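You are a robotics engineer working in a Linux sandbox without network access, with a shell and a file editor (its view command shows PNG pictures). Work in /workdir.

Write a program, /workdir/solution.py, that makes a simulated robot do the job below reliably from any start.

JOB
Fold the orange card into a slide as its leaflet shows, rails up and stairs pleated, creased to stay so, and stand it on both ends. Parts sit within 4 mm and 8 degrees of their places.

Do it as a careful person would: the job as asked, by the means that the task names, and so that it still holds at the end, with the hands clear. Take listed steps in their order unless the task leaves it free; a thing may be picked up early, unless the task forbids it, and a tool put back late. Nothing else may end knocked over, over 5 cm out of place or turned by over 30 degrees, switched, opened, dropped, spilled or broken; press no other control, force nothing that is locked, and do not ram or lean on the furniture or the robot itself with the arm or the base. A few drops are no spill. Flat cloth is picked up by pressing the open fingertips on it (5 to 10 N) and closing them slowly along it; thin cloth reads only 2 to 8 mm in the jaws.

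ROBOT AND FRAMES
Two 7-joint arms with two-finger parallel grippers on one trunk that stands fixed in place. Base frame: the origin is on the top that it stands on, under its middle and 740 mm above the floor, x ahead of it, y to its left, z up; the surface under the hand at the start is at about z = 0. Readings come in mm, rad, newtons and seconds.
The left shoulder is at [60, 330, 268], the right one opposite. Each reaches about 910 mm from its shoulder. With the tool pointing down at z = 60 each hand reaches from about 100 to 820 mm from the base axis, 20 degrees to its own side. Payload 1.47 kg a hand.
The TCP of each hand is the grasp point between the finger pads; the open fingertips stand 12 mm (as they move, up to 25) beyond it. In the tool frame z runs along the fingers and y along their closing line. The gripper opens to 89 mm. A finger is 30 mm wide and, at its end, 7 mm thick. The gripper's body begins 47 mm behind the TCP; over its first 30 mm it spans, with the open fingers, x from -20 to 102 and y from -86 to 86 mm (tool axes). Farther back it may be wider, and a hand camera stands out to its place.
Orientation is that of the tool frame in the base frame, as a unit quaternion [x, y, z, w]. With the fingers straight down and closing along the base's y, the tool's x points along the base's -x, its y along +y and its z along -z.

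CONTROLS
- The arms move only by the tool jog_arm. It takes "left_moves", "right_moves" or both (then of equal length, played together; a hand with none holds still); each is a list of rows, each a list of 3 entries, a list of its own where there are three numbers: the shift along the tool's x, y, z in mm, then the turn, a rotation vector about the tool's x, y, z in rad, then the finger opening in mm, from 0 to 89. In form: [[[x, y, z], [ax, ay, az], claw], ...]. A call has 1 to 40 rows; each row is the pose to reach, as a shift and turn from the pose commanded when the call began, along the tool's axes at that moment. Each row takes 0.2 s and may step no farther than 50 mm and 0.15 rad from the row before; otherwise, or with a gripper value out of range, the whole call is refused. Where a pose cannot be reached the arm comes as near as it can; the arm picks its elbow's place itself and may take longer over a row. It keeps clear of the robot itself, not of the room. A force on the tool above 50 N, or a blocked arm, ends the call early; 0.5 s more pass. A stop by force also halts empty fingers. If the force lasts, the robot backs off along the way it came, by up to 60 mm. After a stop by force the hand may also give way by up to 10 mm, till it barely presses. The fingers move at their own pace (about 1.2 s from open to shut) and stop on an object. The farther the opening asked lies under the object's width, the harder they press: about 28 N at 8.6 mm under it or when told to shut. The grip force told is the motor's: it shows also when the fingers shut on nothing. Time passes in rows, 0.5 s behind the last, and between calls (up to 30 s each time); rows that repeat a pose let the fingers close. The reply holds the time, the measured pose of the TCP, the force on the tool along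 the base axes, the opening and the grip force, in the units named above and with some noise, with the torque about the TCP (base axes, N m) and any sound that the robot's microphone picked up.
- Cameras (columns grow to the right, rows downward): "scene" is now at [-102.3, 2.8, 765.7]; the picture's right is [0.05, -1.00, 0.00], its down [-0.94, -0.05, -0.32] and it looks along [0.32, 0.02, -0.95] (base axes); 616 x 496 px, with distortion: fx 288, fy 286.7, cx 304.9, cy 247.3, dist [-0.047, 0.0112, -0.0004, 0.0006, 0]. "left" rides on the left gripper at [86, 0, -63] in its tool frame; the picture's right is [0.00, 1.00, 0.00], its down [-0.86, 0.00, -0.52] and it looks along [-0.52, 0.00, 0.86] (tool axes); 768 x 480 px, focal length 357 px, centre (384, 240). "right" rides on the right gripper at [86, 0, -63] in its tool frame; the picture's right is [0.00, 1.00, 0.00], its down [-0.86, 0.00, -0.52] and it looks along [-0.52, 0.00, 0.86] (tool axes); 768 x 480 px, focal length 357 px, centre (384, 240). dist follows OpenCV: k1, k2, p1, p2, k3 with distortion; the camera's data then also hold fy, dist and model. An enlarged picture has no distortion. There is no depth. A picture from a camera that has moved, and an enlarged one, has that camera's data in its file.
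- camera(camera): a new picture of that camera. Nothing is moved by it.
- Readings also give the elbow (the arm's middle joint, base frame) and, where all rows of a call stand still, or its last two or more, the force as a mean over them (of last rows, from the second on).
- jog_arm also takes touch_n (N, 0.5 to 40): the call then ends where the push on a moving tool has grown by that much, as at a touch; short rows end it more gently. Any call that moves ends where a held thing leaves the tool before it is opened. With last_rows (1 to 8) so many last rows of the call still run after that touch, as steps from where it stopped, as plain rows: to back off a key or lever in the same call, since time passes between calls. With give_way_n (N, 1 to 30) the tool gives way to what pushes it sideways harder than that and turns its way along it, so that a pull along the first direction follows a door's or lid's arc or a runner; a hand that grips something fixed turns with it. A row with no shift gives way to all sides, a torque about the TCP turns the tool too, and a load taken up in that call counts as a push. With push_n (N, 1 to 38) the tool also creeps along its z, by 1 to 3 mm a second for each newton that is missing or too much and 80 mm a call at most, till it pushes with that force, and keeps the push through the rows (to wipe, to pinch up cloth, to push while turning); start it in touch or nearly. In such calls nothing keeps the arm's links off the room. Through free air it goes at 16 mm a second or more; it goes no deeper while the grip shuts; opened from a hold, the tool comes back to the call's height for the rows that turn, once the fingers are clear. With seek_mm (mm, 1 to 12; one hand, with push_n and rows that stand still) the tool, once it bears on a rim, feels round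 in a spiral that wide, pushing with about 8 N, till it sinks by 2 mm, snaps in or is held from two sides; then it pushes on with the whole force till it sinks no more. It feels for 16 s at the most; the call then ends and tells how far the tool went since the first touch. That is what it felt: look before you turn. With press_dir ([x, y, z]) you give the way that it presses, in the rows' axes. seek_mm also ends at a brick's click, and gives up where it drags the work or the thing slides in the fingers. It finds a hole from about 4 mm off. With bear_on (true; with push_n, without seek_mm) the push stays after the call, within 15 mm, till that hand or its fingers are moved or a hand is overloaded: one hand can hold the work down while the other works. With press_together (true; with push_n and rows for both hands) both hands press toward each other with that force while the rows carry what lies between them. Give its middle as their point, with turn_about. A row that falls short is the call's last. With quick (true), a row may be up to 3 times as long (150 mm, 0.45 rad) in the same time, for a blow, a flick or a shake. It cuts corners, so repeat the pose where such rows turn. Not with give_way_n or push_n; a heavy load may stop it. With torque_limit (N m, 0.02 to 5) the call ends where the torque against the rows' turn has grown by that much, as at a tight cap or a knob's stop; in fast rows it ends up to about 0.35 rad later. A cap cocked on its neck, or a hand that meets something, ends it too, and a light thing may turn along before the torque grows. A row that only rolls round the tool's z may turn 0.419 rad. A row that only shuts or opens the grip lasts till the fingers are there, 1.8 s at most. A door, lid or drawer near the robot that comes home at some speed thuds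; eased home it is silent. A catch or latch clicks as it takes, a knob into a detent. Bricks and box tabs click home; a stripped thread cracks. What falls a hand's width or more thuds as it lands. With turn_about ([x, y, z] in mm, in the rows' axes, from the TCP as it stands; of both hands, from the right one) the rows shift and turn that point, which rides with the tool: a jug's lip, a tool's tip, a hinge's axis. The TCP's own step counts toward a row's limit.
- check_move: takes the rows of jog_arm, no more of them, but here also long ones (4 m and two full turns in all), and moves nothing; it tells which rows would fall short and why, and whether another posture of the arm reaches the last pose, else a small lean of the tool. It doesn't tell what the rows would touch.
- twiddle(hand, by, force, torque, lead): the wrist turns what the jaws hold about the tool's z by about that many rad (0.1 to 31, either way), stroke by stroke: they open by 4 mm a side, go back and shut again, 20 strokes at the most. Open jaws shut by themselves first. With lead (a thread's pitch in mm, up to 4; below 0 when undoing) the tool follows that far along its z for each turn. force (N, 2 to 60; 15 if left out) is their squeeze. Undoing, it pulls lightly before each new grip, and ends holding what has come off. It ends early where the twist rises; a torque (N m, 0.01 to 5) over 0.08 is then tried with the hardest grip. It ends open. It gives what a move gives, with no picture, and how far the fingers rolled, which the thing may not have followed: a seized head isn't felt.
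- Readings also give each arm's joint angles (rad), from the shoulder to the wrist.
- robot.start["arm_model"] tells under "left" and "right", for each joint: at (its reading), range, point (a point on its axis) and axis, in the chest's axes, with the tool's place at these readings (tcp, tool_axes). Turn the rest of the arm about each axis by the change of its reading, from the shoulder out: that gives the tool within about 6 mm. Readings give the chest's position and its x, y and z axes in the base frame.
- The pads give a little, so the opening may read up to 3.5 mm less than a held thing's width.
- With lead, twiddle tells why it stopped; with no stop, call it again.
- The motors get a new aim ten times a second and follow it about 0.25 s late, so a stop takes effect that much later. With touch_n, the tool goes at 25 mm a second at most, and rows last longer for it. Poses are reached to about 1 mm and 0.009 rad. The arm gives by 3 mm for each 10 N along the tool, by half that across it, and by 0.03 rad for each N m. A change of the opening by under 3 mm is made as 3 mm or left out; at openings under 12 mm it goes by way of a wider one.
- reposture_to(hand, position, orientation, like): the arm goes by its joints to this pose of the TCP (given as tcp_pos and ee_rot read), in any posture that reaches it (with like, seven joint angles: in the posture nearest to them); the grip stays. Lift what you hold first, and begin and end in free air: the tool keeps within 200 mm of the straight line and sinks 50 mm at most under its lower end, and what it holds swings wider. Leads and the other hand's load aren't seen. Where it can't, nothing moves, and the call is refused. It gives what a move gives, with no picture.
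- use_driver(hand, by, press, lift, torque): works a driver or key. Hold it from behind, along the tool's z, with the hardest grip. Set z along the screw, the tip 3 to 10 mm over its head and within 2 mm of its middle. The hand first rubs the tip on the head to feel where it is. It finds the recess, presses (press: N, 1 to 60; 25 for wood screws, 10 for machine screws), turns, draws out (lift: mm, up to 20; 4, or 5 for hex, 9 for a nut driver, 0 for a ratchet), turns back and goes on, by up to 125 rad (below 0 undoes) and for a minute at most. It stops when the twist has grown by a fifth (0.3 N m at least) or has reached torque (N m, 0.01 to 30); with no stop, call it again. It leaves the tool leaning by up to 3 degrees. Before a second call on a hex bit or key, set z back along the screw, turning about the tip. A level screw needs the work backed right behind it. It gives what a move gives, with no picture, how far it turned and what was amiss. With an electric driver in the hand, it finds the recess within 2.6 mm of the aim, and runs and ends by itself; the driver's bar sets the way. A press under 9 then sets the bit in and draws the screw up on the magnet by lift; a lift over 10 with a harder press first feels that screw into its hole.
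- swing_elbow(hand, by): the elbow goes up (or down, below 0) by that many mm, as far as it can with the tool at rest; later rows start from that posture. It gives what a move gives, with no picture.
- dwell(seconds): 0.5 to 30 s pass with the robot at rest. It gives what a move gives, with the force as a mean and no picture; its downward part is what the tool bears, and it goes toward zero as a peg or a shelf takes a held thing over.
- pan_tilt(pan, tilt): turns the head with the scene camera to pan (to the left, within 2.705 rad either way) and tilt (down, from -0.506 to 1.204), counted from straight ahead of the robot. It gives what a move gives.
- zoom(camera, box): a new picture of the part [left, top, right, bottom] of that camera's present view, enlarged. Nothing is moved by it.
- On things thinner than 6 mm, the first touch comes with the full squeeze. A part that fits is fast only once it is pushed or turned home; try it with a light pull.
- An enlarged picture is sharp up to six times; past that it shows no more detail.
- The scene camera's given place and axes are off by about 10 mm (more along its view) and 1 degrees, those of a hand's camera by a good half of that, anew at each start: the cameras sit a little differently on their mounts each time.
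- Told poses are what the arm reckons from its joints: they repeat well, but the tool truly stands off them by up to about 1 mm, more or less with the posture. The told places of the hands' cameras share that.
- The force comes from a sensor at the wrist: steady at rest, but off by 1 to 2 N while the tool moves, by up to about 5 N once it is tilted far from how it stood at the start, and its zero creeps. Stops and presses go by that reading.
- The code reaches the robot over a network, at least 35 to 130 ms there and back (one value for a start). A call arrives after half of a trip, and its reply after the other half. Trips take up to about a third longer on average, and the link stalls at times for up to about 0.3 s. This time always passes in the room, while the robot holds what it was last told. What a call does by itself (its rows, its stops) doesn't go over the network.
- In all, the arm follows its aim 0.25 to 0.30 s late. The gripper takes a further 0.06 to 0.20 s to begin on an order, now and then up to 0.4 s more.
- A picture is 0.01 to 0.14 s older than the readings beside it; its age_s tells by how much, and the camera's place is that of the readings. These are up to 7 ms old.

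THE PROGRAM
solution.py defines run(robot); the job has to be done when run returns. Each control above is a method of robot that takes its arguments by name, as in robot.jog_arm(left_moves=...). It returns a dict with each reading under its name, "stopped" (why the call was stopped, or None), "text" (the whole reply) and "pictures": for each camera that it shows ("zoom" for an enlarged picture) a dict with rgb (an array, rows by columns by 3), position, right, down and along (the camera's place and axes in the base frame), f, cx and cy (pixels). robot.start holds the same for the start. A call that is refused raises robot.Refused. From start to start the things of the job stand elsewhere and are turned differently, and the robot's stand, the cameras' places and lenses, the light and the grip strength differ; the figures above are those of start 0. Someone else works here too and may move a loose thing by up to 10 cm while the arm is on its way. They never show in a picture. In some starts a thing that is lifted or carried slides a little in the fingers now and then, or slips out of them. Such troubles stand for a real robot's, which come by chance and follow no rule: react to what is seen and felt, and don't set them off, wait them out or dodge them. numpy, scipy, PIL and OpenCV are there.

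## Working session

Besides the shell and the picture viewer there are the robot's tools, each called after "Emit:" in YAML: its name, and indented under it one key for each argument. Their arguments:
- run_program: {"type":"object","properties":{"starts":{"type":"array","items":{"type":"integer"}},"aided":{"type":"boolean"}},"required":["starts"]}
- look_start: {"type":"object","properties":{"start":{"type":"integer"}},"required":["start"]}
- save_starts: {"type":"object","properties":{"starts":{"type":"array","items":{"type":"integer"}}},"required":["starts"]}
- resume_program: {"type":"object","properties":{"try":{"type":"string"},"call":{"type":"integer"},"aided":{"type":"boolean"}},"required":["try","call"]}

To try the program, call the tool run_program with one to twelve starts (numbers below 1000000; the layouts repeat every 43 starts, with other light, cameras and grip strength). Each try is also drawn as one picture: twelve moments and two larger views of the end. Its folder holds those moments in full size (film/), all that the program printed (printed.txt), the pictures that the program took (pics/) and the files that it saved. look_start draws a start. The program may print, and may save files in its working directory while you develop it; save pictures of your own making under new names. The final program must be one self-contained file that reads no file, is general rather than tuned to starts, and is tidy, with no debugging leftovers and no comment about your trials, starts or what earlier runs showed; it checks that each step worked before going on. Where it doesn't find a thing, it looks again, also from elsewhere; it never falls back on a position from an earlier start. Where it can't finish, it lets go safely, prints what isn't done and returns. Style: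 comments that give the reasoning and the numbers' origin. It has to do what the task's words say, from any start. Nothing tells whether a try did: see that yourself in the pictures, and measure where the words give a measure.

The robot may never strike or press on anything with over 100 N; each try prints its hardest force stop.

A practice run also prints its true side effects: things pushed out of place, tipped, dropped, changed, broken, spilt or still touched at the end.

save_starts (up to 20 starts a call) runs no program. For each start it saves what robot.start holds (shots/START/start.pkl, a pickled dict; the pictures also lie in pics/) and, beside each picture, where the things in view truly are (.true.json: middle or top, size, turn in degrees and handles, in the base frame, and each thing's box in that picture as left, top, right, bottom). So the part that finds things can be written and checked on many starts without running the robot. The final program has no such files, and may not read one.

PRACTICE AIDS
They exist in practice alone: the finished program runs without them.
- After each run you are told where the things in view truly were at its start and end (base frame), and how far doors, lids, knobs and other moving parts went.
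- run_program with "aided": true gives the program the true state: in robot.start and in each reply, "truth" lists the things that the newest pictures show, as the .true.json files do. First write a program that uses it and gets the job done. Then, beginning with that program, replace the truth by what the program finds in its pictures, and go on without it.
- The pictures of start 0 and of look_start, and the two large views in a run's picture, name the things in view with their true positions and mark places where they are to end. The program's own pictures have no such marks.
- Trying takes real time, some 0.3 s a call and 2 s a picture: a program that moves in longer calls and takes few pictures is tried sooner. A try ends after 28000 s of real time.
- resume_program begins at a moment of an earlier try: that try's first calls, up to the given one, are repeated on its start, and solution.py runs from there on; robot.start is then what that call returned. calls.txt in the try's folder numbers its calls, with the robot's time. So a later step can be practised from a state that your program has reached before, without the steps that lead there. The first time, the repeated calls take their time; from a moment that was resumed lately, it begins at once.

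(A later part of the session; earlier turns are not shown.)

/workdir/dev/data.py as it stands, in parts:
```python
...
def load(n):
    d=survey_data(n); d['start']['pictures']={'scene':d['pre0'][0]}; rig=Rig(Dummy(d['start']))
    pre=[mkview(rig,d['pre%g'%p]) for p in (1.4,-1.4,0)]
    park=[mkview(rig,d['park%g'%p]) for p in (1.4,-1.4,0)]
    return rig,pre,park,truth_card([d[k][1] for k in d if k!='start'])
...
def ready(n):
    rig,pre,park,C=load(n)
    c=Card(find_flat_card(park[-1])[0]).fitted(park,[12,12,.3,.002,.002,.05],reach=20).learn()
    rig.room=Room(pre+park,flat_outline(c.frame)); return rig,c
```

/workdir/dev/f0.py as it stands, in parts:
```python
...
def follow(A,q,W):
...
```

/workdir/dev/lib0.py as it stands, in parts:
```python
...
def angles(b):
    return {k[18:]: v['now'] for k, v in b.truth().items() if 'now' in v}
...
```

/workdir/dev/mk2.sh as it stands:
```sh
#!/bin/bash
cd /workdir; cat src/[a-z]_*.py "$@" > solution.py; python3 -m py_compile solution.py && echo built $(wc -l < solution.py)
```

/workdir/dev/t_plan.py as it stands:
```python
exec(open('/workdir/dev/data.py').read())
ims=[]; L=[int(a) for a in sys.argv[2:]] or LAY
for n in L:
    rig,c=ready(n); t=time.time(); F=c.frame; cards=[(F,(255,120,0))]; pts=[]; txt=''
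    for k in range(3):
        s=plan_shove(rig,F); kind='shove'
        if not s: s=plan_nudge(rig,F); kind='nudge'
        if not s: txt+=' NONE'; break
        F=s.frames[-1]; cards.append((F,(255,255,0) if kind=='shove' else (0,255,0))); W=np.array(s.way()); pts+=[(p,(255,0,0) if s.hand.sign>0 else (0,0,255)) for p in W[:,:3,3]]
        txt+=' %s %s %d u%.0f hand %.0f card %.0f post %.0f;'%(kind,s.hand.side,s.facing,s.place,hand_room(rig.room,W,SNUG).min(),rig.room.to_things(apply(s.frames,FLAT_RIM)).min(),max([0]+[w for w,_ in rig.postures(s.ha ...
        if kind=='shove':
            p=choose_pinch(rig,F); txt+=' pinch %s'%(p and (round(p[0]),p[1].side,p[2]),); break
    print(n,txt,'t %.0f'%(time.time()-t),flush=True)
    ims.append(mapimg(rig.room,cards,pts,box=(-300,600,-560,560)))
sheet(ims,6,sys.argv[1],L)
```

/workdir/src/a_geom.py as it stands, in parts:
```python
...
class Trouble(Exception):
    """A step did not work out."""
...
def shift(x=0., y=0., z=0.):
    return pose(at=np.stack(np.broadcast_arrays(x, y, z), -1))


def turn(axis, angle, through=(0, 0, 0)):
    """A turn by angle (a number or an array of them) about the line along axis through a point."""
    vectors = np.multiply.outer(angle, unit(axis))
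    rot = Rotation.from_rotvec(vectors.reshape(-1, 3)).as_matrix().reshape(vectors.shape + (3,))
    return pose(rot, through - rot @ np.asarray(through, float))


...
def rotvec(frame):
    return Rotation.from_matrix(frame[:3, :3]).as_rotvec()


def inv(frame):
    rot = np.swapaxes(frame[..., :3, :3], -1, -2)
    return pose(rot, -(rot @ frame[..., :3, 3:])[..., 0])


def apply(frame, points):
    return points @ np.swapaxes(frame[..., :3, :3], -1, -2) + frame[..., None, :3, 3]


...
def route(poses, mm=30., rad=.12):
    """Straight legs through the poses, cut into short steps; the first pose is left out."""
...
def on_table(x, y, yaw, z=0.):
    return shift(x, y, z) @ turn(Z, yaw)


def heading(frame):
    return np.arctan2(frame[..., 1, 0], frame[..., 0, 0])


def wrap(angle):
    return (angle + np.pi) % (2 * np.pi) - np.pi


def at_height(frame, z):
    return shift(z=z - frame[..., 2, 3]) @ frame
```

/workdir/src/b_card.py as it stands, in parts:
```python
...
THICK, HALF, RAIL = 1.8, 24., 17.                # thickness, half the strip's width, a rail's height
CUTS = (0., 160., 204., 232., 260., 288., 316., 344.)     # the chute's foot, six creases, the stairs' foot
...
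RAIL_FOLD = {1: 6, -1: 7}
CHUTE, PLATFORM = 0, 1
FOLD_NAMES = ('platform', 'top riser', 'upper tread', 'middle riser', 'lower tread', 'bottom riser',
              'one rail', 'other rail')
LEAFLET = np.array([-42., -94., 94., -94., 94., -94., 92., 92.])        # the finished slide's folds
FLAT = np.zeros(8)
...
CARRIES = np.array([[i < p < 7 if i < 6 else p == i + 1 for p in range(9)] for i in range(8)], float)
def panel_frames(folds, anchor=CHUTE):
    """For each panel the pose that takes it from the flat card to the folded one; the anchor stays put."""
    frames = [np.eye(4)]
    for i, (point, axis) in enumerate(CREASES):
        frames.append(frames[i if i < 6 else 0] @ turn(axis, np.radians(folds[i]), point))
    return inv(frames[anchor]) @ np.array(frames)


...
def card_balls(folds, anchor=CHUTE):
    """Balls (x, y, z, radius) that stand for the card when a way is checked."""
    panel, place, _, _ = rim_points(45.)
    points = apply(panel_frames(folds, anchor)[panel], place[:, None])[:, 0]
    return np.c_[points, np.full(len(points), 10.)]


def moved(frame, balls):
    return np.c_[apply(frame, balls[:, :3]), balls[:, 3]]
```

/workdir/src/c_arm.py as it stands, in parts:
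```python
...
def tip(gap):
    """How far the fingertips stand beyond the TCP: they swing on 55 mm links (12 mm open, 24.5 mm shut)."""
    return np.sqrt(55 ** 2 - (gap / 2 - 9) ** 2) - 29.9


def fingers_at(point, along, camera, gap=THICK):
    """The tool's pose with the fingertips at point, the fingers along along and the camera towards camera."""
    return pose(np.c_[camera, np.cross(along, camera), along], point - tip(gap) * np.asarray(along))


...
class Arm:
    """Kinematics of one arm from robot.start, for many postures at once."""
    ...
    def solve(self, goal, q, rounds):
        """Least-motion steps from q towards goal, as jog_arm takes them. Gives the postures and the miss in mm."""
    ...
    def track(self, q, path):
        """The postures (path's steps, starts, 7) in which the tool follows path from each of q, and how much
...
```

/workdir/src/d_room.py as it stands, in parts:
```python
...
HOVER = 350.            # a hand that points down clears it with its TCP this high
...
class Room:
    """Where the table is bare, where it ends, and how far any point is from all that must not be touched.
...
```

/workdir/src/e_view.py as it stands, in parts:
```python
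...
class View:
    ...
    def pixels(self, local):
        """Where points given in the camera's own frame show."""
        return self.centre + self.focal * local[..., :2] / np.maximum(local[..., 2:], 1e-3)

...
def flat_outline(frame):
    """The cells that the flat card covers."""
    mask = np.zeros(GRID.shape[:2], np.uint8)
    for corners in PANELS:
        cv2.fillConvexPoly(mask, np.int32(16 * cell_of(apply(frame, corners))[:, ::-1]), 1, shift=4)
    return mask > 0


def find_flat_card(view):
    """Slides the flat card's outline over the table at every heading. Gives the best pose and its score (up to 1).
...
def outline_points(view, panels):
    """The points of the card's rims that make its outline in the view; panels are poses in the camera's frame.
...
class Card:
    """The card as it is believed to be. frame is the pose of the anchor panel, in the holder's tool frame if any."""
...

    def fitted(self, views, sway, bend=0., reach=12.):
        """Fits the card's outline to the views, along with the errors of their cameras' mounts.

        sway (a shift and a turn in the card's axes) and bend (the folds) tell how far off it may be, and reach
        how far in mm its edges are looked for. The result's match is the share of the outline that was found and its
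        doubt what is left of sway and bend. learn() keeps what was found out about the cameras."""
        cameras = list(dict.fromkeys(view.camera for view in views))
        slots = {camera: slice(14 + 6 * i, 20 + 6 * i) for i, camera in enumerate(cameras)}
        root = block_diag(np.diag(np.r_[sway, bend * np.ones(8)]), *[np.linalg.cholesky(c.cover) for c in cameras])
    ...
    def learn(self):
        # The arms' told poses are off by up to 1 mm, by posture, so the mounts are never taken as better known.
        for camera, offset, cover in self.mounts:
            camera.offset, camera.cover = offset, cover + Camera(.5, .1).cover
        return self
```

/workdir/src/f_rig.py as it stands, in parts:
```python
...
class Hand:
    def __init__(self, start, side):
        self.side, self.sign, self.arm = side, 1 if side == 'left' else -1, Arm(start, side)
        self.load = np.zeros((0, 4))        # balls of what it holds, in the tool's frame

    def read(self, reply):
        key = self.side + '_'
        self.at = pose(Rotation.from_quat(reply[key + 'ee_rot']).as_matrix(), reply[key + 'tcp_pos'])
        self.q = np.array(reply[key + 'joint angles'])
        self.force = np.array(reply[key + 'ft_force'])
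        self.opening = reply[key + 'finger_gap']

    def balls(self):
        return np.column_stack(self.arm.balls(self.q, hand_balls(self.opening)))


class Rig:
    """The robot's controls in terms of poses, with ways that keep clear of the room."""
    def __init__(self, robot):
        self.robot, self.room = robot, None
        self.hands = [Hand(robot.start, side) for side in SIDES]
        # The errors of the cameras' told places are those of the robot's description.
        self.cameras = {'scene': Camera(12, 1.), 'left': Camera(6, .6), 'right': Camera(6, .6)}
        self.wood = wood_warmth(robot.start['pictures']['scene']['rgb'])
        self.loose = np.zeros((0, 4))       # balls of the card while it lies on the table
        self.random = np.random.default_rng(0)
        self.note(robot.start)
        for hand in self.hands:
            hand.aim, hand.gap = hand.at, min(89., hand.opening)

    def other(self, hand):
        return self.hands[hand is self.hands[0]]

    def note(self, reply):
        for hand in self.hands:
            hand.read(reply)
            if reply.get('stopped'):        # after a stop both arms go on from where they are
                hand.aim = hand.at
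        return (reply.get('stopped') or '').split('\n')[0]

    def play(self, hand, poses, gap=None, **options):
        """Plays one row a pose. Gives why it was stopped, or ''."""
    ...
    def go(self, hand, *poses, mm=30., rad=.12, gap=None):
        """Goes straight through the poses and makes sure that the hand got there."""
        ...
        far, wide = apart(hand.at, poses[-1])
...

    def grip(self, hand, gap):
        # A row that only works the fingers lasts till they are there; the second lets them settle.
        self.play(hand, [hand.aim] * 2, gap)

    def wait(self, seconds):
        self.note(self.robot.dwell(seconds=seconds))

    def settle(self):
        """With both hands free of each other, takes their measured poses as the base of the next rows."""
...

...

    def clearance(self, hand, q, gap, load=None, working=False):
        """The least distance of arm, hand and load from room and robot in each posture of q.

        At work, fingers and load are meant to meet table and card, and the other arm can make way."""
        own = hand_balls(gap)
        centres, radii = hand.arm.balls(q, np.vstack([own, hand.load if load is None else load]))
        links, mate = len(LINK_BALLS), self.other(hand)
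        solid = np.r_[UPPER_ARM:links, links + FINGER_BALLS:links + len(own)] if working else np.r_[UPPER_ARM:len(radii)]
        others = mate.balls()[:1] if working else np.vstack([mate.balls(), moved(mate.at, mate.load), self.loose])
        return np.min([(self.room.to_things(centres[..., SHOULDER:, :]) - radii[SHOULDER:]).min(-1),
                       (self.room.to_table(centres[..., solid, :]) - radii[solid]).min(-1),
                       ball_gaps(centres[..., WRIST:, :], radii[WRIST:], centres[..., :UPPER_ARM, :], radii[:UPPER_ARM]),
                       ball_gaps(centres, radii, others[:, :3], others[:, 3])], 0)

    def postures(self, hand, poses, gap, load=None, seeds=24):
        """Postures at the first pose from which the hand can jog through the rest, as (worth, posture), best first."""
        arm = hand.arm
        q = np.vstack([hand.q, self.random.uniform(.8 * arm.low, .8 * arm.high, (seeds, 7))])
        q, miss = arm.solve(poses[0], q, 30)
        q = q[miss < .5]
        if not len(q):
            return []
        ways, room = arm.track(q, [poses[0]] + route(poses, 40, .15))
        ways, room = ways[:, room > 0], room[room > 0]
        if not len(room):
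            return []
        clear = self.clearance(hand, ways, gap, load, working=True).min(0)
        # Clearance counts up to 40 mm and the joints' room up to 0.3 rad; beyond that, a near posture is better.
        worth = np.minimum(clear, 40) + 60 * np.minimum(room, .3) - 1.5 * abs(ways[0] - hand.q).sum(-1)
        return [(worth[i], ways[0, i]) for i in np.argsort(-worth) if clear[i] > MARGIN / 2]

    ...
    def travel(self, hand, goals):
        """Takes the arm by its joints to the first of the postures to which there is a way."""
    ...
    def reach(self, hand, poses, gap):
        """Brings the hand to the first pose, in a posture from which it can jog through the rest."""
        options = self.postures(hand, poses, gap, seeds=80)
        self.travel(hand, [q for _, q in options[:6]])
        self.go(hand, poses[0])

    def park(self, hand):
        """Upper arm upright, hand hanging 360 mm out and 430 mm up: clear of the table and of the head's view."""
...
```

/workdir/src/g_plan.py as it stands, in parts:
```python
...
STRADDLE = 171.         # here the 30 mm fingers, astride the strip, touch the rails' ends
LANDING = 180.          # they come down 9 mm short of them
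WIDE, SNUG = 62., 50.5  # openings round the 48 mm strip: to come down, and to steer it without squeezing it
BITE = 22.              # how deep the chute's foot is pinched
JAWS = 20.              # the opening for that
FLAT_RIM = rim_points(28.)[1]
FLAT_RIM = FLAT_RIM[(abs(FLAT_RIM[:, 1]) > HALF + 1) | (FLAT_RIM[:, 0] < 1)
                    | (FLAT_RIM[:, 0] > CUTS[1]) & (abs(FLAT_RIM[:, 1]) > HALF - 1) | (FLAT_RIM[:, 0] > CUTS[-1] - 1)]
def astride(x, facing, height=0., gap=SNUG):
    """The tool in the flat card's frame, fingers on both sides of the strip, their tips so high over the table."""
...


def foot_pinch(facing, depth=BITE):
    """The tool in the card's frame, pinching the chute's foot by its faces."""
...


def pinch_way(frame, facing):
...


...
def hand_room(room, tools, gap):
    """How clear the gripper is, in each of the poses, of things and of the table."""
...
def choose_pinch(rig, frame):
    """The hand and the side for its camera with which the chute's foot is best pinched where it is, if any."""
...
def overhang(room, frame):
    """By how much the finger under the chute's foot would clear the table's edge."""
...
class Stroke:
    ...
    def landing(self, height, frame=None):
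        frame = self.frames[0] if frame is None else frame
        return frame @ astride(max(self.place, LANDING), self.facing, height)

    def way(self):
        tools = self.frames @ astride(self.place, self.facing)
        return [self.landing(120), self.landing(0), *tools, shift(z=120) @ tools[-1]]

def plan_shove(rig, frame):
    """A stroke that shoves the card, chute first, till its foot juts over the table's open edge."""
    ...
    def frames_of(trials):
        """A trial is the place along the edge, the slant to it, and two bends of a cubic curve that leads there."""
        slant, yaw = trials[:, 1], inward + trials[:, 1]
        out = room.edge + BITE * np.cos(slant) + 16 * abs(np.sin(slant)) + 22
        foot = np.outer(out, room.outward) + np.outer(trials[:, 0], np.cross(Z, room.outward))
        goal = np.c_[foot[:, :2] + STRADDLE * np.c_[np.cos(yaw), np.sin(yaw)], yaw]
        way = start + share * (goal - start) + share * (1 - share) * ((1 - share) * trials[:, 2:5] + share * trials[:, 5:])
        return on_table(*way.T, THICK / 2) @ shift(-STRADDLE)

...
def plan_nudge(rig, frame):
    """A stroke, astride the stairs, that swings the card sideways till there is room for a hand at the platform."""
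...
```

```bash
cd /workdir
python3 - <<'E'
import re
p='/workdir/src/f_rig.py'; s=open(p).read()
s=s.replace("""        self.load = np.zeros((0, 4))        # balls of what it holds, in the tool's frame
""","")
s=s.replace("""        self.robot, self.room = robot, None
""","""        self.robot, self.room, self.card = robot, None, None
""")
s=s.replace("""        self.loose = np.zeros((0, 4))       # balls of the card while it lies on the table
""","")
s=s.replace("""    def note(self, reply):""","""    def load(self, holder):
        \"\"\"Balls of the card if that hand holds it, in its tool's frame; with None, if it is on the table.\"\"\"
        if not self.card or self.card.holder is not holder:
            return np.zeros((0, 4))
        return moved(self.card.frame, card_balls(self.card.folds, self.card.anchor))

    def note(self, reply):""")
s=s.replace("""    def clearance(self, hand, q, gap, load=None, working=False):""","""    def clearance(self, hand, q, gap, working=False):""")
s=s.replace("""        At work, fingers and load are meant to meet table and card, and the other arm can make way.\"\"\"""","""        At work, the hand is meant to come close to the table, the card and the other hand.\"\"\"""")
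s=s.replace("np.vstack([own, hand.load if load is None else load])","np.vstack([own, self.load(hand)])")
s=s.replace("others = mate.balls()[:1] if working else np.vstack([mate.balls(), moved(mate.at, mate.load), self.loose])","others = mate.balls()[:links] if working else np.vstack([mate.balls(), moved(mate.at, self.load(mate)), self.load(None)])")
s=s.replace("def postures(self, hand, poses, gap, load=None, seeds=24):","def postures(self, hand, poses, gap, seeds=40):")
s=s.replace("self.clearance(hand, ways, gap, load, working=True)","self.clearance(hand, ways, gap, working=True)")
open(p,'w').write(s)
p='/workdir/src/b_card.py'; s=open(p).read()
s=re.sub(r"# CARRIES.*\nCARRIES.*\n","",s)
open(p,'w').write(s)
p='/workdir/src/e_view.py'; s=open(p).read()
s=s.replace("""    def fitted(self, views""","""    def panels(self):
        \"\"\"The panels' poses in the room, as the holder stands now.\"\"\"
        return (self.holder.at if self.holder else np.eye(4)) @ self.frame @ panel_frames(self.folds, self.anchor)

    def fitted(self, views""")
open(p,'w').write(s)
E
cat > src/h_fetch.py <<'E'
# ------------------------------------------------------------------------------------ fetching the card

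FOUND = .7              # a fit holds if so much of the card's visible outline is where it should be


def lying(mm):
    """How far off a card on the table may be, if its middle is known to so many mm."""
    return np.array([mm, mm, .3, .002, .002, mm / 200])


def shifted(a, b):
    """The farthest that an end of the card lies apart in two frames."""
    ends = np.outer([0, CUTS[-1]], X)
    return np.linalg.norm(apply(a, ends) - apply(b, ends), axis=-1).max()


def look_around(rig):
    views = []
    for pan in (1.4, -1.4, 0.):
        rig.note(rig.robot.pan_tilt(pan=pan, tilt=1.2))
        views.append(rig.view('scene'))
    return views


def locate(rig, views):
    """Searches the whole table for the flat card."""
    for view in views[::-1]:
        frame, score = find_flat_card(view)
        card = Card(frame).fitted(views, lying(12), reach=20)
        if score > .4 and card.match > FOUND:
            rig.card = card.learn()
            return
    raise Trouble('the flat card is not to be seen')


def survey(rig):
    """Maps the table and finds the card: first roughly, so as to move the arms out of the view, and then again."""
    for hand in rig.hands:
        if hand.at[2, 3] < HOVER:
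            rig.go(hand, at_height(hand.aim, HOVER + 20))
    first = look_around(rig)
    rig.room = Room(first)
    for hand in rig.hands:
        rig.park(hand)
    second = look_around(rig)
    locate(rig, second)
    rig.room = Room(first + second, flat_outline(rig.card.frame))


def relocate(rig):
    for hand in rig.hands:
        rig.park(hand)
    locate(rig, look_around(rig))


def still_there(rig, camera, mm):
    """Looks whether the card lies within so many mm of where it is believed to, and refines its place."""
    card = rig.card.fitted([rig.view(camera)], lying(mm / 2), reach=mm)
    if card.match < FOUND or shifted(card.frame, rig.card.frame) > 2 * mm:
        return False
    rig.card = card
    return True


def study(rig, hand):
    """Looks at the card from three sides with a hand's camera, which tells the card's place apart from the
    camera's error. The head watches that nobody moves the card meanwhile."""
    middle = (rig.card.frame @ shift(STRADDLE))[:3, 3]
    inland = np.arctan2(*-rig.room.outward[1::-1])
    views, taken = [rig.view('scene')], []
    for angle, far in itertools.product([0, .9, -.9, 1.8, -1.8, 2.7, -2.7], (230, 130)):
        spot = on_table(*middle[:2], inland + angle) @ fingers_at(X * far + Z * (HOVER + 20), -Z, X, 89)
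        if len(taken) < 3 and angle not in taken and rig.postures(hand, [spot], 89):
            rig.reach(hand, [spot], 89)
            views.append(rig.view(hand.side))
            taken.append(angle)
    rig.park(hand)
    views.append(rig.view('scene'))
    before, after = (rig.card.fitted([view], lying(5)) for view in (views[0], views[-1]))
    card = rig.card.fitted(views, lying(8), reach=20)
    if min(card.match, after.match) < FOUND or shifted(before.frame, after.frame) > 3:
        return False
    rig.card, hand.studied = card.learn(), True
    return True


def shove(rig, stroke):
    """Comes down astride the card and takes it through the stroke. Tells whether the card is in sight afterwards."""
    hand = stroke.hand
    rig.park(rig.other(hand))
    rig.reach(hand, stroke.way(), WIDE)
    # Someone may move the card while the arm is on its way, so the last look is from just above it.
    for height in (120, 25):
        rig.go(hand, stroke.landing(height, rig.card.frame))
        if not still_there(rig, hand.side, 10):
            rig.go(hand, stroke.landing(120))
            return False
    frame = rig.card.frame
    rig.go(hand, stroke.landing(5, frame), mm=8)
    if not rig.play(hand, route([hand.aim, stroke.landing(-4, frame)], mm=1), touch_n=2):
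        rig.go(hand, stroke.landing(120))
        raise Trouble('the fingers did not feel the table')
    # The fingers must stay within the card's thickness of the table, so they slide on it with a light push.
    level = shift(z=hand.at[2, 3] - stroke.landing(0, frame)[2, 3] + tip(SNUG) - tip(WIDE))
    rig.play(hand, [level @ frame @ astride(max(stroke.place, LANDING), stroke.facing)] * 3, SNUG)
    way = [hand.aim, level @ frame @ astride(stroke.place, stroke.facing), *(level @ stroke.tools()[1:])]
    stopped = rig.play(hand, route(way, mm=6, rad=.03), push_n=3)
    rig.settle()
    rig.play(hand, [shift(z=1) @ hand.aim] * 2, WIDE)
    rig.go(hand, shift(z=120) @ hand.aim)
    rig.card = Card(at_height(hand.aim @ inv(astride(stroke.place, stroke.facing)), THICK / 2))
    return not stopped and still_there(rig, hand.side, 20)


def take(rig, hand, facing):
    """Pinches the chute's foot where it juts over the edge, and lifts the card."""
    rig.park(rig.other(hand))
    rig.reach(hand, pinch_way(rig.card.frame, facing), JAWS)
    if not still_there(rig, 'scene', 6) or overhang(rig.room, rig.card.frame) < OVERHANG / 3:
        return False
    before, pinch, lifted = pinch_way(rig.card.frame, facing)
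    rig.go(hand, before)
    stopped = rig.play(hand, route([before, pinch], mm=5), touch_n=4)
    if not stopped and rig.pinch(hand):
        rig.card = Card(inv(foot_pinch(facing)), holder=hand)
        rig.go(hand, lifted, mm=10)
        return True
    rig.grip(hand, JAWS)
    rig.go(hand, before, mm=10)
    return False


def fetch(rig):
    """Shoves the card to the table's open edge and takes it there."""
    survey(rig)
    for _ in range(12):
        frame = rig.card.frame
        pinch = overhang(rig.room, frame) > OVERHANG / 2 and choose_pinch(rig, frame)
        if pinch:
            if take(rig, *pinch[1:]):
                return
            seen = False
        else:
            stroke = plan_shove(rig, frame) or plan_nudge(rig, frame)
            if not stroke:
                raise Trouble('there is no way to shove the card to the edge')
            seen = shove(rig, stroke) if stroke.hand.studied else study(rig, stroke.hand)
        if not seen:
            relocate(rig)
    raise Trouble('the card does not get to the edge')


E
cat > src/i_fold.py <<'E'
# ---------------------------------------------------------------------------------------------- folding
# A crease bent to q degrees and held there springs back to 0.6 (q - 10) + 6; it settles with a time constant of 4 s.
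# Towards the printed face it goes as far as the fingers allow; the other way the card stops it at 140, which leaves 84.

HOLD = 12.
STAGE = 470.            # at this height all that hangs from the card clears the leaflet
DEEP = 14.              # how deep the strip is pinched from its side
PLATFORM_GRIP = 176.5   # 1.5 mm clear of the platform's crease, which leaves 12.5 mm for folding the top riser
RAIL_GRIP = 40.         # close to the holding fingers, so that the card cannot twist between them
STOP = 5.               # the holding fingers sit so far off the middle; their edge then stops a rail at 148 degrees
# For each fold of the stairs: how far past the crease the fingers begin, and the stairs' folds that the hand goes
# through; the last of them is held. Finished creases are soft, so for the last two the pleats above are first
# gathered, which makes them firm. None leaves a fold as it is.
PLEATS = {1: (16, [(-141,)]),
          2: (19, [(None, 158)]),
          3: (16, [(None, None, -143)]),
          4: (19, [(-120, 120, -125, 0), (-140, 130, -100, 0), (-140, 130, -100, 155)]),
          5: (15, [(-130, 130, -130, 130, 0), (-140, 125, -140, 125, 0), (-140, 125, -140, 125, -143)])}
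EASED = np.array([-47., -88., 96., -88., 96., -88., 66., 66.])      # a little short of where the folds spring back to
# A fold is taken as made between these angles.
LEAST = np.array([34., 78., 86., 78., 86., 78., 85., 85.])


def side_pinch(x, side, depth=DEEP, height=0., gap=THICK):
    """The tool in the flat card's frame, coming from one side, its tips so deep inside the strip's edge."""
    return fingers_at(np.array([x, side * (HALF - depth), height]), -side * Y, X, gap)


def with_folds(folds, changes):
    return np.array([changes.get(i) if changes.get(i) is not None else fold for i, fold in enumerate(folds)])


def swing(base, anchor, panel, grip, stages):
    """The poses of a hand that grips a panel while the folds go through the stages, 5 degrees a step."""
    poses = []
    for a, b in zip(stages, stages[1:]):
        count = int(np.ceil(max(abs(b - a).max(), abs((b - a).sum()), 1) / 5))
        poses += [base @ panel_frames(folds, anchor)[panel] @ grip for folds in np.linspace(a, b, count + 1)[1:]]
    return poses


def inspect(rig, views, mm=3., bend=4.):
    """Fits the held card to the views. Between the pads it can only have slid and turned in its own plane."""
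    card = rig.card.fitted(views, [mm, mm, .5, .01, .01, mm / 100], bend, reach=4 * mm)
    if not rig.holds(card.holder) or card.match < FOUND:
        raise Trouble('the card is not as it should be in the hand')
    rig.card = card
    return card


def is_made(card, fold):
    return card.folds[fold] * np.sign(LEAFLET[fold]) >= LEAST[fold]


class Chute:
    """The work done while the first hand holds the chute's foot: it points ahead, and rolls the card about its length
    to offer it to the second hand, which comes from the side."""

    def __init__(self, rig):
        self.rig, self.holder = rig, rig.card.holder
        self.helper, self.side = rig.other(self.holder), -self.holder.sign
        self.facing = np.sign(rig.card.frame[0, 1])
        self.stage = on_table(150, self.holder.sign * 160, 0, STAGE)
        rig.reach(self.holder, [self.rolled(a) @ inv(rig.card.frame) for a in np.linspace(0, np.pi, 5)], 0)
        looks = [self.look_from(a) for a in (-np.pi / 2, 0, np.pi / 2)]
        bent = swing(self.stage, CHUTE, PLATFORM, side_pinch(PLATFORM_GRIP, self.side), [FLAT, LEAFLET * 2])
        rig.reach(self.helper, looks + [looks[1], self.stage @ side_pinch(RAIL_GRIP, self.side)] + bent, JAWS)
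        # Views from three rolls of either hand tell the card's seat apart from the camera's error.
        views = [self.view(look, tilt) for look, tilt in ((-np.pi / 2, .6), (-np.pi / 2, 0), (0, -.6), (np.pi / 2, 0))]
        inspect(rig, views, 5., .5).learn()

    def rolled(self, angle):
        """The card with its printed face up at 0, towards the helper at a quarter turn and down at half a turn."""
        return self.stage @ turn(X, -self.side * angle)

    def roll_to(self, angle):
        now = -self.side * wrap(rotvec(inv(self.rolled(np.pi / 2)) @ self.rig.card.panels()[CHUTE])[0]) + np.pi / 2
        self.rig.go(self.holder, *[self.rolled(a) @ inv(self.rig.card.frame) for a in np.linspace(now, angle, 4)[1:]])

    def look_from(self, angle):
        return self.rolled(np.pi / 2) @ shift(120) @ turn(Z, angle) @ fingers_at(X * 15 + Z * 115, -Z, X)

    def view(self, angle=np.pi / 2, tilt=0.):
        self.rig.go(self.helper, self.look_from(angle))
        self.roll_to(np.pi / 2 + tilt)
        return self.rig.view(self.helper.side)

    def offer(self, rail):
        """Rolls the card till that rail is the helper's, and gives the card's frame."""
        self.rig.go(self.helper, self.look_from(0))
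        self.roll_to(0 if rail == self.side else np.pi)
        return self.rig.card.panels()[CHUTE]

    def start_rail(self, rail):
        """The helper pinches the rail and the holder rolls the chute about the crease, as far as the finger between
        them allows. That breaks the crease, which is too stiff for a mere push."""
        rig, holder, helper, fold = self.rig, self.holder, self.helper, RAIL_FOLD[rail]
        frame = self.offer(rail)
        away, pinch = (frame @ side_pinch(RAIL_GRIP, rail, depth) for depth in (-70, -7))
        rig.go(helper, away, gap=JAWS)
        rig.go(helper, pinch, mm=12)
        if not rig.pinch(helper):
            rig.go(helper, away, gap=JAWS)
            raise Trouble('the fingers missed the rail')
        grip = shift(y=-rail * STOP) @ foot_pinch(self.facing)
        rig.grip(holder, 8)
        rig.go(holder, frame @ grip, mm=3)
        rig.card = Card(inv(grip), rig.card.folds, CHUTE, holder)
        if not rig.pinch(holder):
            raise Trouble('the fingers missed the chute')
        flat, bent, eased = (with_folds(rig.card.folds, {fold: angle}) for angle in (0, 118, EASED[fold]))
        rig.follow(holder, swing(frame, fold + 1, CHUTE, grip, [flat, bent, bent, eased]))
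        rig.card.folds = eased
        rig.grip(helper, 12)
        rig.go(helper, away, mm=12)
        rig.follow(holder, swing(frame, fold + 1, CHUTE, grip, [eased, flat]))

    def crease_rail(self, rail):
        """The helper's upper finger pushes the rail over while the lower one passes under the chute; then they
        squeeze the rail down on the holder's finger."""
        rig, helper, gap = self.rig, self.helper, 18.5
        frame = self.offer(rail)
        away, near, over = (frame @ side_pinch(RAIL_GRIP, rail, depth, 3.5, gap) for depth in (-70, -12, 9))
        rig.go(helper, away, gap=gap)
        rig.go(helper, near, mm=12)
        rig.follow(helper, route([near, over], mm=2))
        rig.grip(helper, 8.5)
        rig.wait(HOLD)
        rig.grip(helper, gap)
        rig.go(helper, near, mm=3)
        rig.go(helper, away)
        rig.card.folds[RAIL_FOLD[rail]] = 89.

    def raise_rails(self):
        for rail in (-self.side, self.side):
            fold = RAIL_FOLD[rail]
            self.start_rail(rail)
            for _ in range(3):
                self.crease_rail(rail)
                if is_made(inspect(self.rig, [self.view()], bend=self.loose_folds()), fold):
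                    break
            else:
                raise Trouble('a rail does not stay up')

    def loose_folds(self):
        return np.where(abs(self.rig.card.folds) > 20, 8., .5)

    def bend_platform(self):
        """The helper pinches the platform, bends it down and keeps the card."""
        rig, holder, helper = self.rig, self.holder, self.helper
        frame, grip = self.offer(self.side), side_pinch(PLATFORM_GRIP, self.side)
        away = frame @ side_pinch(PLATFORM_GRIP, self.side, -70)
        rig.go(helper, away, gap=JAWS)
        rig.go(helper, frame @ grip, mm=12)
        if not rig.pinch(helper):
            rig.go(helper, away, gap=JAWS)
            raise Trouble('the fingers missed the platform')
        flat, bent, eased = (with_folds(rig.card.folds, {0: angle}) for angle in (0, -77, EASED[0]))
        rig.follow(helper, swing(frame, CHUTE, PLATFORM, grip, [flat, bent]))
        rig.wait(HOLD)
        rig.follow(helper, swing(frame, CHUTE, PLATFORM, grip, [bent, eased]))
        rig.card = Card(inv(grip), with_folds(flat, {0: LEAFLET[0]}), PLATFORM, helper)
        rig.grip(holder, 12)
        rig.go(holder, holder.aim @ shift(z=-70), mm=10)


class Stairs:
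    """The work done while the second hand holds the platform level; the first one faces it and pleats."""

    def __init__(self, rig):
        self.rig, self.holder = rig, rig.card.holder
        self.folder, self.side = rig.other(self.holder), -self.holder.sign
        rig.park(self.folder)
        stage = on_table(150, 0, 0, STAGE + 10)
        rig.reach(self.holder, [stage @ inv(rig.card.frame)], 0)
        self.look(5.)
        # The folder needs a posture that serves for all five folds, as they roll it by 250 degrees.
        poses = []
        for fold in PLEATS:
            folds = with_folds(EASED, dict.fromkeys(range(fold, 6), 0))
            poses += self.moves(stage, fold, folds)[:1] + self.moves(stage, fold, folds)[2][::4]
        rig.reach(self.folder, poses, 14)

    def look(self, mm=2.):
        card = self.rig.card
        return inspect(self.rig, [self.rig.view(self.holder.side)], mm, np.where(abs(card.folds) > 20, 6., 1.) * (np.arange(8) < 6))

    def moves(self, base, fold, folds):
        """The folder's poses for one fold: before the card, pinching it, folding, easing, and before it again."""
        past, stages = PLEATS[fold]
        grip = side_pinch(CUTS[fold + 1] + past + 15, self.side)
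        stages = [with_folds(folds, dict(enumerate(stage, 1))) for stage in stages]
        eased = np.where((np.arange(8) <= fold) & (stages[-1] != folds), EASED, folds)
        start, back = base @ panel_frames(folds, PLATFORM)[fold + 1] @ grip, shift(z=-45)
        easing = swing(base, PLATFORM, fold + 1, grip, [stages[-1], eased])
        return [start @ back, start, swing(base, PLATFORM, fold + 1, grip, [folds] + stages), easing, easing[-1] @ back]

    def pleat(self, fold):
        rig, folder, card = self.rig, self.folder, self.rig.card
        before, pinch, folding, easing, after = self.moves(card.panels()[PLATFORM], fold, card.folds)
        rig.go(folder, before, gap=14)
        rig.go(folder, pinch, mm=12)
        if not rig.pinch(folder):
            rig.go(folder, before, gap=14)
            return
        rig.follow(folder, folding)
        rig.wait(HOLD)
        rig.follow(folder, easing)
        rig.grip(folder, 14)
        rig.go(folder, after, mm=10)
        card.folds[fold] = 91. if LEAFLET[fold] > 0 else -84.

    def pleat_all(self):
        for fold in PLEATS:
            for _ in range(3):
                self.pleat(fold)
                if is_made(self.look(), fold):
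                    break
            else:
                raise Trouble(f'the {FOLD_NAMES[fold]} does not stay folded')
        self.rig.park(self.folder)


E
python3 - <<'E'
p='/workdir/src/f_rig.py'; s=open(p).read()
s=s.replace("""    def grip(self, hand, gap):""","""    def follow(self, hand, poses):
        \"\"\"Plays the poses against whatever the card sets against them.\"\"\"
        stopped = self.play(hand, poses + poses[-1:])
        if stopped:
            raise Trouble(f'the {hand.side} hand was stopped: {stopped}')

    def grip(self, hand, gap):""")
s=s.replace("""    def wait(self, seconds):""","""    def pinch(self, hand):
        self.grip(hand, 0)
        return self.holds(hand)

    @staticmethod
    def holds(hand):
        \"\"\"The opening reads 2 mm on the card and 0 on nothing.\"\"\"
        return 1 < hand.opening < 4

    def wait(self, seconds):""")
s=s.replace("""        self.side, self.sign, self.arm = side, 1 if side == 'left' else -1, Arm(start, side)
""","""        self.side, self.sign, self.arm = side, 1 if side == 'left' else -1, Arm(start, side)
        self.studied = False                # whether its camera's error has been measured
""")
s=s.replace("""        options = self.postures(hand, poses, gap, seeds=80)
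        self.travel(hand, [q for _, q in options[:6]])
        self.go(hand, poses[0])
""","""        if gap != hand.gap:
            self.grip(hand, gap)
        options = self.postures(hand, poses, gap, seeds=120)
        self.travel(hand, [q for _, q in options[:6]])
        self.go(hand, poses[0])
""")
open(p,'w').write(s)
p='/workdir/src/g_plan.py'; s=open(p).read()
s=s.replace("WIDE, SNUG = 62., 50.5 ","WIDE, SNUG = 58., 51.5 ")
s=s.replace("""JAWS = 20.              # the opening for that
""","""JAWS = 20.              # the opening for that
OVERHANG = 22.          # how far the finger under it is to clear the table's edge
""")
s=s.replace("16 * abs(np.sin(slant)) + 22","16 * abs(np.sin(slant)) + OVERHANG")
s=s.replace("""        return frame @ astride(max(self.place, LANDING), self.facing, height)

    def way(self):
        tools = self.frames @ astride(self.place, self.facing)
        return [self.landing(120), self.landing(0), *tools, shift(z=120) @ tools[-1]]""","""        return frame @ astride(max(self.place, LANDING), self.facing, height, WIDE)

    def tools(self):
        return self.frames @ astride(self.place, self.facing)

    def way(self):
        return [self.landing(120), self.landing(0), *self.tools(), shift(z=120) @ self.tools()[-1]]""")
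open(p,'w').write(s)
E
cat > dev/dbg.py <<'E'

# ---- development wrappers
import time as _time, pickle as _pickle
np.set_printoptions(precision=1, suppress=True, linewidth=200)
_NAMES=['platform','top riser','upper tread','middle riser','lower tread','bottom riser','far rail','near rail']
_T={'n':0,'last':None,'truth':{}}
_note=Rig.note
def _note2(self,reply):
    _T['last']=reply
    t=reply.get('truth')
    for th in ((t['things'] if isinstance(t,dict) else t) or []): _T['truth'][th['name'].replace('orange card slide ','')]=th
    r=_note(self,reply)
    if r: print('   stopped:',r[:110])
    return r
Rig.note=_note2
_view=Rig.view
def _view2(self,name):
    cam=self.robot.camera
    def spy(**k):
        r=cam(**k); t=r.get('truth')
        for th in ((t['things'] if isinstance(t,dict) else t) or []): _T['truth'][th['name'].replace('orange card slide ','')]=th
        return r
    class R:
        def __getattr__(s,a): return spy if a=='camera' else getattr(real,a)
    real=self.robot; self.robot=R()
    try: return _view(self,name)
    finally: self.robot=real
Rig.view=_view2
def _overlay(view,card):
    im=view.rgb.astype(np.uint8).copy()
    P=inv(view.frame)@view.hands.get(card.holder,np.eye(4))@card.frame@panel_frames(card.folds,card.anchor)
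    panel,place,normal=outline_points(view,P)
    if len(panel):
        for p in view.pixels(apply(P[panel],place[:,None])[:,0]): cv2.circle(im,tuple(np.int32(np.round(p)).tolist()),1,(0,255,0),-1)
    return im
_fitted=Card.fitted
def _fitted2(self,views,*a,**k):
    c=_fitted(self,views,*a,**k); _T['n']+=1; t=_T['truth']; err=''
    P=views[-1].hands.get(c.holder,np.eye(4))@c.frame@panel_frames(c.folds,c.anchor)
    if 'orange card slide' in t: err='chute err %s'%(apply(P[0],np.array([[80.,0,0]]))[0]-t['orange card slide']['centre'])
    if 'bottom riser' in t: err+=' end err %s'%(apply(P[6],np.array([[330.,0,0]]))[0]-t['bottom riser']['centre'])
    step=inv(self.frame)@c.frame
    print(' fit%d t%.0f n%d match %.2f moved %s %s %s'%(_T['n'],_T['last']['time_s'],len(views),c.match,step[:3,3],np.degrees(rotvec(step)),err))
    if abs(c.folds).max()>10: print('     folds',c.folds,'true',[t.get(n,{}).get('now') for n in _NAMES] if t else '')
    keep=[(cam,cam.offset) for cam,_,_ in getattr(c,'mounts',[])]
    for cam,off,_ in getattr(c,'mounts',[]): cam.offset=off
    cv2.imwrite('fit%02d.jpg'%_T['n'],_overlay(views[-1],c)[...,::-1])
    for cam,off in keep: cam.offset=off
    return c
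Card.fitted=_fitted2
def _log(f,name):
    def g(*a,**k):
        t=_time.process_time(); print('>',name,[getattr(x,'side',x) for x in a[1:] if not isinstance(x,(np.ndarray,list,Stroke))],'t%.0f'%_T['last']['time_s']); r=f(*a,**k)
        if isinstance(r,Stroke): print('   stroke',r.hand.side,r.facing,round(r.place),r.tools()[0][:2,3],r.tools()[-1][:2,3],'cpu %.0f'%(_time.process_time()-t))
        return r
    return g
for _n in ['study','shove','take','relocate','plan_shove','plan_nudge','plan_stroke','stand','survey']:
    if _n in globals(): globals()[_n]=_log(globals()[_n],_n)
for _c,_ms in ((Chute,['start_rail','crease_rail','bend_platform']),(Stairs,['pleat'])):
    for _m in _ms: setattr(_c,_m,_log(getattr(_c,_m),_m))
E
cat > dev/r1.py <<'E'
def run(robot):
    rig=Rig(robot)
    fetch(rig)
    chute=Chute(rig); print([h.q for h in rig.hands])
    chute.raise_rails(); chute.bend_platform()
    st=Stairs(rig); print([h.q for h in rig.hands]); st.pleat_all()
E
dev/mk2.sh dev/dbg.py dev/r1.py; OMP_NUM_THREADS=1 python3 dev/t_plan.py /tmp/m.png 1 3 26
```

```text
built 1371
1  NONE t 2
3  NONE t 2
26  nudge left 1 u252 hand 31 card 33 post 31; shove left 1 u171 hand 38 card 64 post 49; pinch (50, 'left', 1) t 4
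```

```bash
cd /workdir && OMP_NUM_THREADS=1 python3 dev/t_plan.py /tmp/m.png 0 7 8 9 10 13 14 15 2>&1 | cut -c1-200
```

```text
0  shove right 1 u171 hand 31 card 29 post 7; pinch (50, 'left', 1) t 1
7  NONE t 2
8  nudge right 1 u227 hand 12 card 8 post 0; nudge right -1 u185 hand 18 card 16 post 24; nudge left -1 u185 hand 21 card 16 post 23; t 14
9  nudge left 1 u277 hand 30 card 45 post 29; shove left 1 u171 hand 38 card 88 post 32; pinch (46, 'right', -1) t 4
10  NONE t 2
13  NONE t 2
14  shove left -1 u171 hand 17 card 32 post 11; pinch (45, 'right', 1) t 1
15  NONE t 2
```

```bash
cd /workdir && cat > /tmp/t.py <<'E'
exec(open('/workdir/dev/data.py').read())
rig,c=ready(1)
old=rig.postures
def spy(hand,poses,gap,**k):
    r=old(hand,poses,gap,**k); print('postures',hand.side,len(poses),len(r)); return r
rig.postures=spy
ev=evolve
def evolve(w,*a):
    b=ev(w,*a); print('worth',w(b[None])); return b
print(plan_shove(rig,c.frame)); print(plan_nudge(rig,c.frame))
print(c.frame[:3,3],np.degrees(heading(c.frame)), [hand_room(rig.room,c.frame@astride(LANDING,f),WIDE) for f in (1,-1)])
E
OMP_NUM_THREADS=1 python3 /tmp/t.py
```

```text
worth [-2022.51]
worth [-2022.31]
worth [-2020.91]
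worth [-2021.06]
None
worth [50.92]
worth [49.61]
worth [-11.6]
worth [-667.6]
postures left 12 0
postures left 12 0
None
[180.92 104.57   0.9 ] -124.19156170542286 [np.float64(-28.598139762878418), np.float64(-28.598139762878418)]
```

```bash
cd /workdir && cat >> /tmp/t.py <<'E'
def spy2(hand,poses,gap,**k):
    arm=hand.arm; q=rig.random.uniform(.8*arm.low,.8*arm.high,(100,7)); q,miss=arm.solve(poses[0],q,30); q=q[miss<.5]
    ways,room=arm.track(q,[poses[0]]+route(poses,40,.15)); ways=ways[:,room>0]
    print(len(q),(room>0).sum(),np.array(poses)[[1,-2],:3,3], np.sort(rig.clearance(hand,ways,gap,working=True).min(0))[::-1][:8] if ways.size else '')
    return []
rig.postures=spy2; plan_nudge(rig,c.frame)
E
OMP_NUM_THREADS=1 python3 /tmp/t.py | tail -8; grep -n "def clearance" -A14 src/f_rig.py
```

```text
worth [50.89]
worth [49.62]
worth [-14.25]
worth [-667.52]
42 29 [[  26.43 -122.82   21.31]
 [  79.14 -168.39   22.47]] [-14.3  -14.3  -14.31 -14.31 -14.31 -14.31 -14.32 -14.32]
48 24 [[  -2.28 -165.08   21.3 ]
 [  16.02 -184.41   22.46]] [ -2.99  -2.99  -2.99  -2.99  -2.99  -7.29 -11.46 -16.4 ]
106:    def clearance(self, hand, q, gap, working=False):
107-        """The least distance of arm, hand and load from room and robot in each posture of q.
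108-
109-        At work, the hand is meant to come close to the table, the card and the other hand."""
110-        own = hand_balls(gap)
111-        centres, radii = hand.arm.balls(q, np.vstack([own, self.load(hand)]))
112-        links, mate = len(LINK_BALLS), self.other(hand)
113-        solid = np.r_[UPPER_ARM:links, links + FINGER_BALLS:links + len(own)] if working else np.r_[UPPER_ARM:len(radii)]
114-        others = mate.balls()[:links] if working else np.vstack([mate.balls(), moved(mate.at, self.load(mate)), self.load(None)])
115-        return np.min([(self.room.to_things(centres[..., SHOULDER:, :]) - radii[SHOULDER:]).min(-1),
116-                       (self.room.to_table(centres[..., solid, :]) - radii[solid]).min(-1),
117-                       ball_gaps(centres[..., WRIST:, :], radii[WRIST:], centres[..., :UPPER_ARM, :], radii[:UPPER_ARM]),
118-                       ball_gaps(centres, radii, others[:, :3], others[:, 3])], 0)
119-
120-    def postures(self, hand, poses, gap, seeds=40):
```

Emit:
run_program:
  starts: [26]
  aided: true

```text
start 26: the program crashed; ended at 208 s after 124 calls; force stops 0; side effects: card slide is still touched; picture: runs/038_start26/film.png
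truly, at the start (base frame, mm): orange card slide middle [141.0, 19.0, 1.0], turned -116.0 degrees; orange card slide far rail middle [170.0, 4.0, 1.0], turned to 0.0 degrees (shut 92.0, open 0.0); orange card slide platform middle [97.0, -73.0, 1.0], turned to -0.0 degrees (shut -42.0, open 0.0); orange card slide near rail middle [111.0, 32.0, 1.0], turned to 0.0 degrees (shut 92.0, open 0.0); orange card slide top riser middle [81.0, -106.0, 1.0], turned to -0.0 degrees (shut -94.0, open 0.0); orange card slide upper tread middle [69.0, -131.0, 1.0], turned to -0.0 degrees (shut 94.0, open 0.0)
truly, at the end (base frame, mm): orange card slide middle [229.0, 156.0, 458.0], turned 0.0 degrees; orange card slide near rail middle [230.0, 184.0, 442.0], turned to 0.8 degrees (shut 92.0, open 0.0); orange card slide far rail middle [230.0, 128.0, 467.0], turned to 50.1 degrees (shut 92.0, open 0.0); orange card slide platform middle [331.0, 157.0, 458.0], turned to -0.1 degrees (shut -42.0, open 0.0); orange card slide top riser middle [367.0, 157.0, 458.0], turned to -0.1 degrees (shut -94.0, open 0.0); orange card slide upper tread middle [395.0, 157.0, 458.0], turned to -0.0 degrees (shut 94.0, open 0.0); orange card slide middle riser middle [423.0, 157.0, 458.0], turned to 0.0 degrees (shut -94.0, open 0.0); orange card slide lower tread middle [451.0, 157.0, 457.0], turned to 0.0 degrees (shut 94.0, open 0.0)
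truly, parts that move: orange card slide far rail turns from 92 (shut) to 0 (open) degrees: 0 at the start, -0.2 to 95.1 on the way, 50.1 at the end; orange card slide platform turns from -42 (shut) to 0 (open) degrees: -0 at the start, -0.4 to -0 on the way, -0.1 at the end; orange card slide near rail turns from 92 (shut) to 0 (open) degrees: 0 at the start, 0 to 0.8 on the way, 0.8 at the end; orange card slide top riser turns from -94 (shut) to 0 (open) degrees: -0 at the start, -0.1 to -0 on the way, -0.1 at the end; orange card slide upper tread turns from 94 (shut) to 0 (open) degrees: -0 at the start, -0 to -0 on the way, -0 at the end; orange card slide middle riser turns from -94 (shut) to 0 (open) degrees: -0 at the start, -0 to -0 on the way, 0 at the end; orange card slide lower tread turns from 94 (shut) to 0 (open) degrees: -0 at the start, -0 to -0 on the way, 0 at the end; orange card slide bottom riser turns from -94 (shut) to 0 (open) degrees: -0 at the start, -0 to -0 on the way, -0 at the end
 1 171 [ 138.7 -100.8] [227.7 -85.3] cpu 1
> shove [] t96
 fit8 t103 n1 match 1.00 moved [ 0.1 -0.3 -0.1] [ 0.  -0.   0.1] chute err [-0.   0.9 -0.3] end err [ 0.7  0.7 -0.6]
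 fit9 t105 n1 match 1.00 moved [-1.3  0.1 -0. ] [-0. -0. -0.] chute err [ 1.2  1.3 -0.3] end err [ 1.9  1.1 -0.5]
   stopped: stopped in row 6 (left hand): the force on the tool changed by as much as was asked; the commanded pose now li
 fit10 t118 n1 match 0.99 moved [-1.5  0.5 -0.1] [ 0.  -0.  -0.6] chute err [ 0.3  1.2 -0.1] end err [0.7 0.5 0.4]
> take ['left', 1] t118
 fit11 t128 n1 match 1.00 moved [ 0.8 -0.2 -0. ] [ 0.  -0.  -0.1] chute err [-0.6  1.  -0.1] end err [-0.4  0.5  0.5]
 fit12 t175 n4 match 0.99 moved [ 0.5 -0.2  0.2] [-0.2  0.3 -0. ] chute err [ 0.6 -0.5 -0.5] end err [0.6 0.3 0.4]
[array([ 0.7, -0.9,  1. ,  2.4,  2.3, -1.3, -1.4]), array([-0.1, -1. ,  0.4,  2.6,  1.9,  1.5, -1.7])]
> start_rail [1] t175
> crease_rail [1] t204
Traceback (most recent call last):
  File "solution.py", line 1370, in run
    chute.raise_rails(); chute.bend_platform()
    ~~~~~~~~~~~~~~~~~^^
  File "solution.py", line 1221, in raise_rails
    self.crease_rail(rail)
    ~~~~~~~~~~~~~~~~^^^^^^
  File "solution.py", line 1358, in g
    t=_time.process_time(); print('>',name,[getattr(x,'side',x) for x in a[1:] if not isinstance(x,(np.ndarray,list,Stroke))],'t%.0f'%_T['last']['time_s']); r=f(*a,**k)
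                                                                                                                                                               ~^^^^^^^^
  File "solution.py", line 1204, in crease_rail
    frame = self.offer(rail)
  File "solution.py", line 1173, in offer
    self.roll_to(0 if rail == self.side else np.pi)
    ~~~~~~~~~~~~^^^^^^^^^^^^^^^^^^^^^^^^^^^^^^^^^^^
  File "solution.py", line 1160, in roll_to
    self.rig.go(self.holder, *[self.rolled(a) @ inv(self.rig.card.frame) for a in np.linspace(now, angle, 4)[1:]])
    ~~~~~~~~~~~^^^^^^^^^^^^^^^^^^^^^^^^^^^^^^^^^^^^^^^^^^^^^^^^^^^^^^^^^^^^^^^^^^^^^^^^^^^^^^^^^^^^^^^^^^^^^^^^^^^
  File "solution.py", line 629, in go
    raise Trouble(f'the {hand.side} hand did not get through: {stopped or f"{far:.0f} mm, {wide:.2f} rad short"}')
<run_path>.Trouble: the left hand did not get through: 15 mm, 0.52 rad short
```

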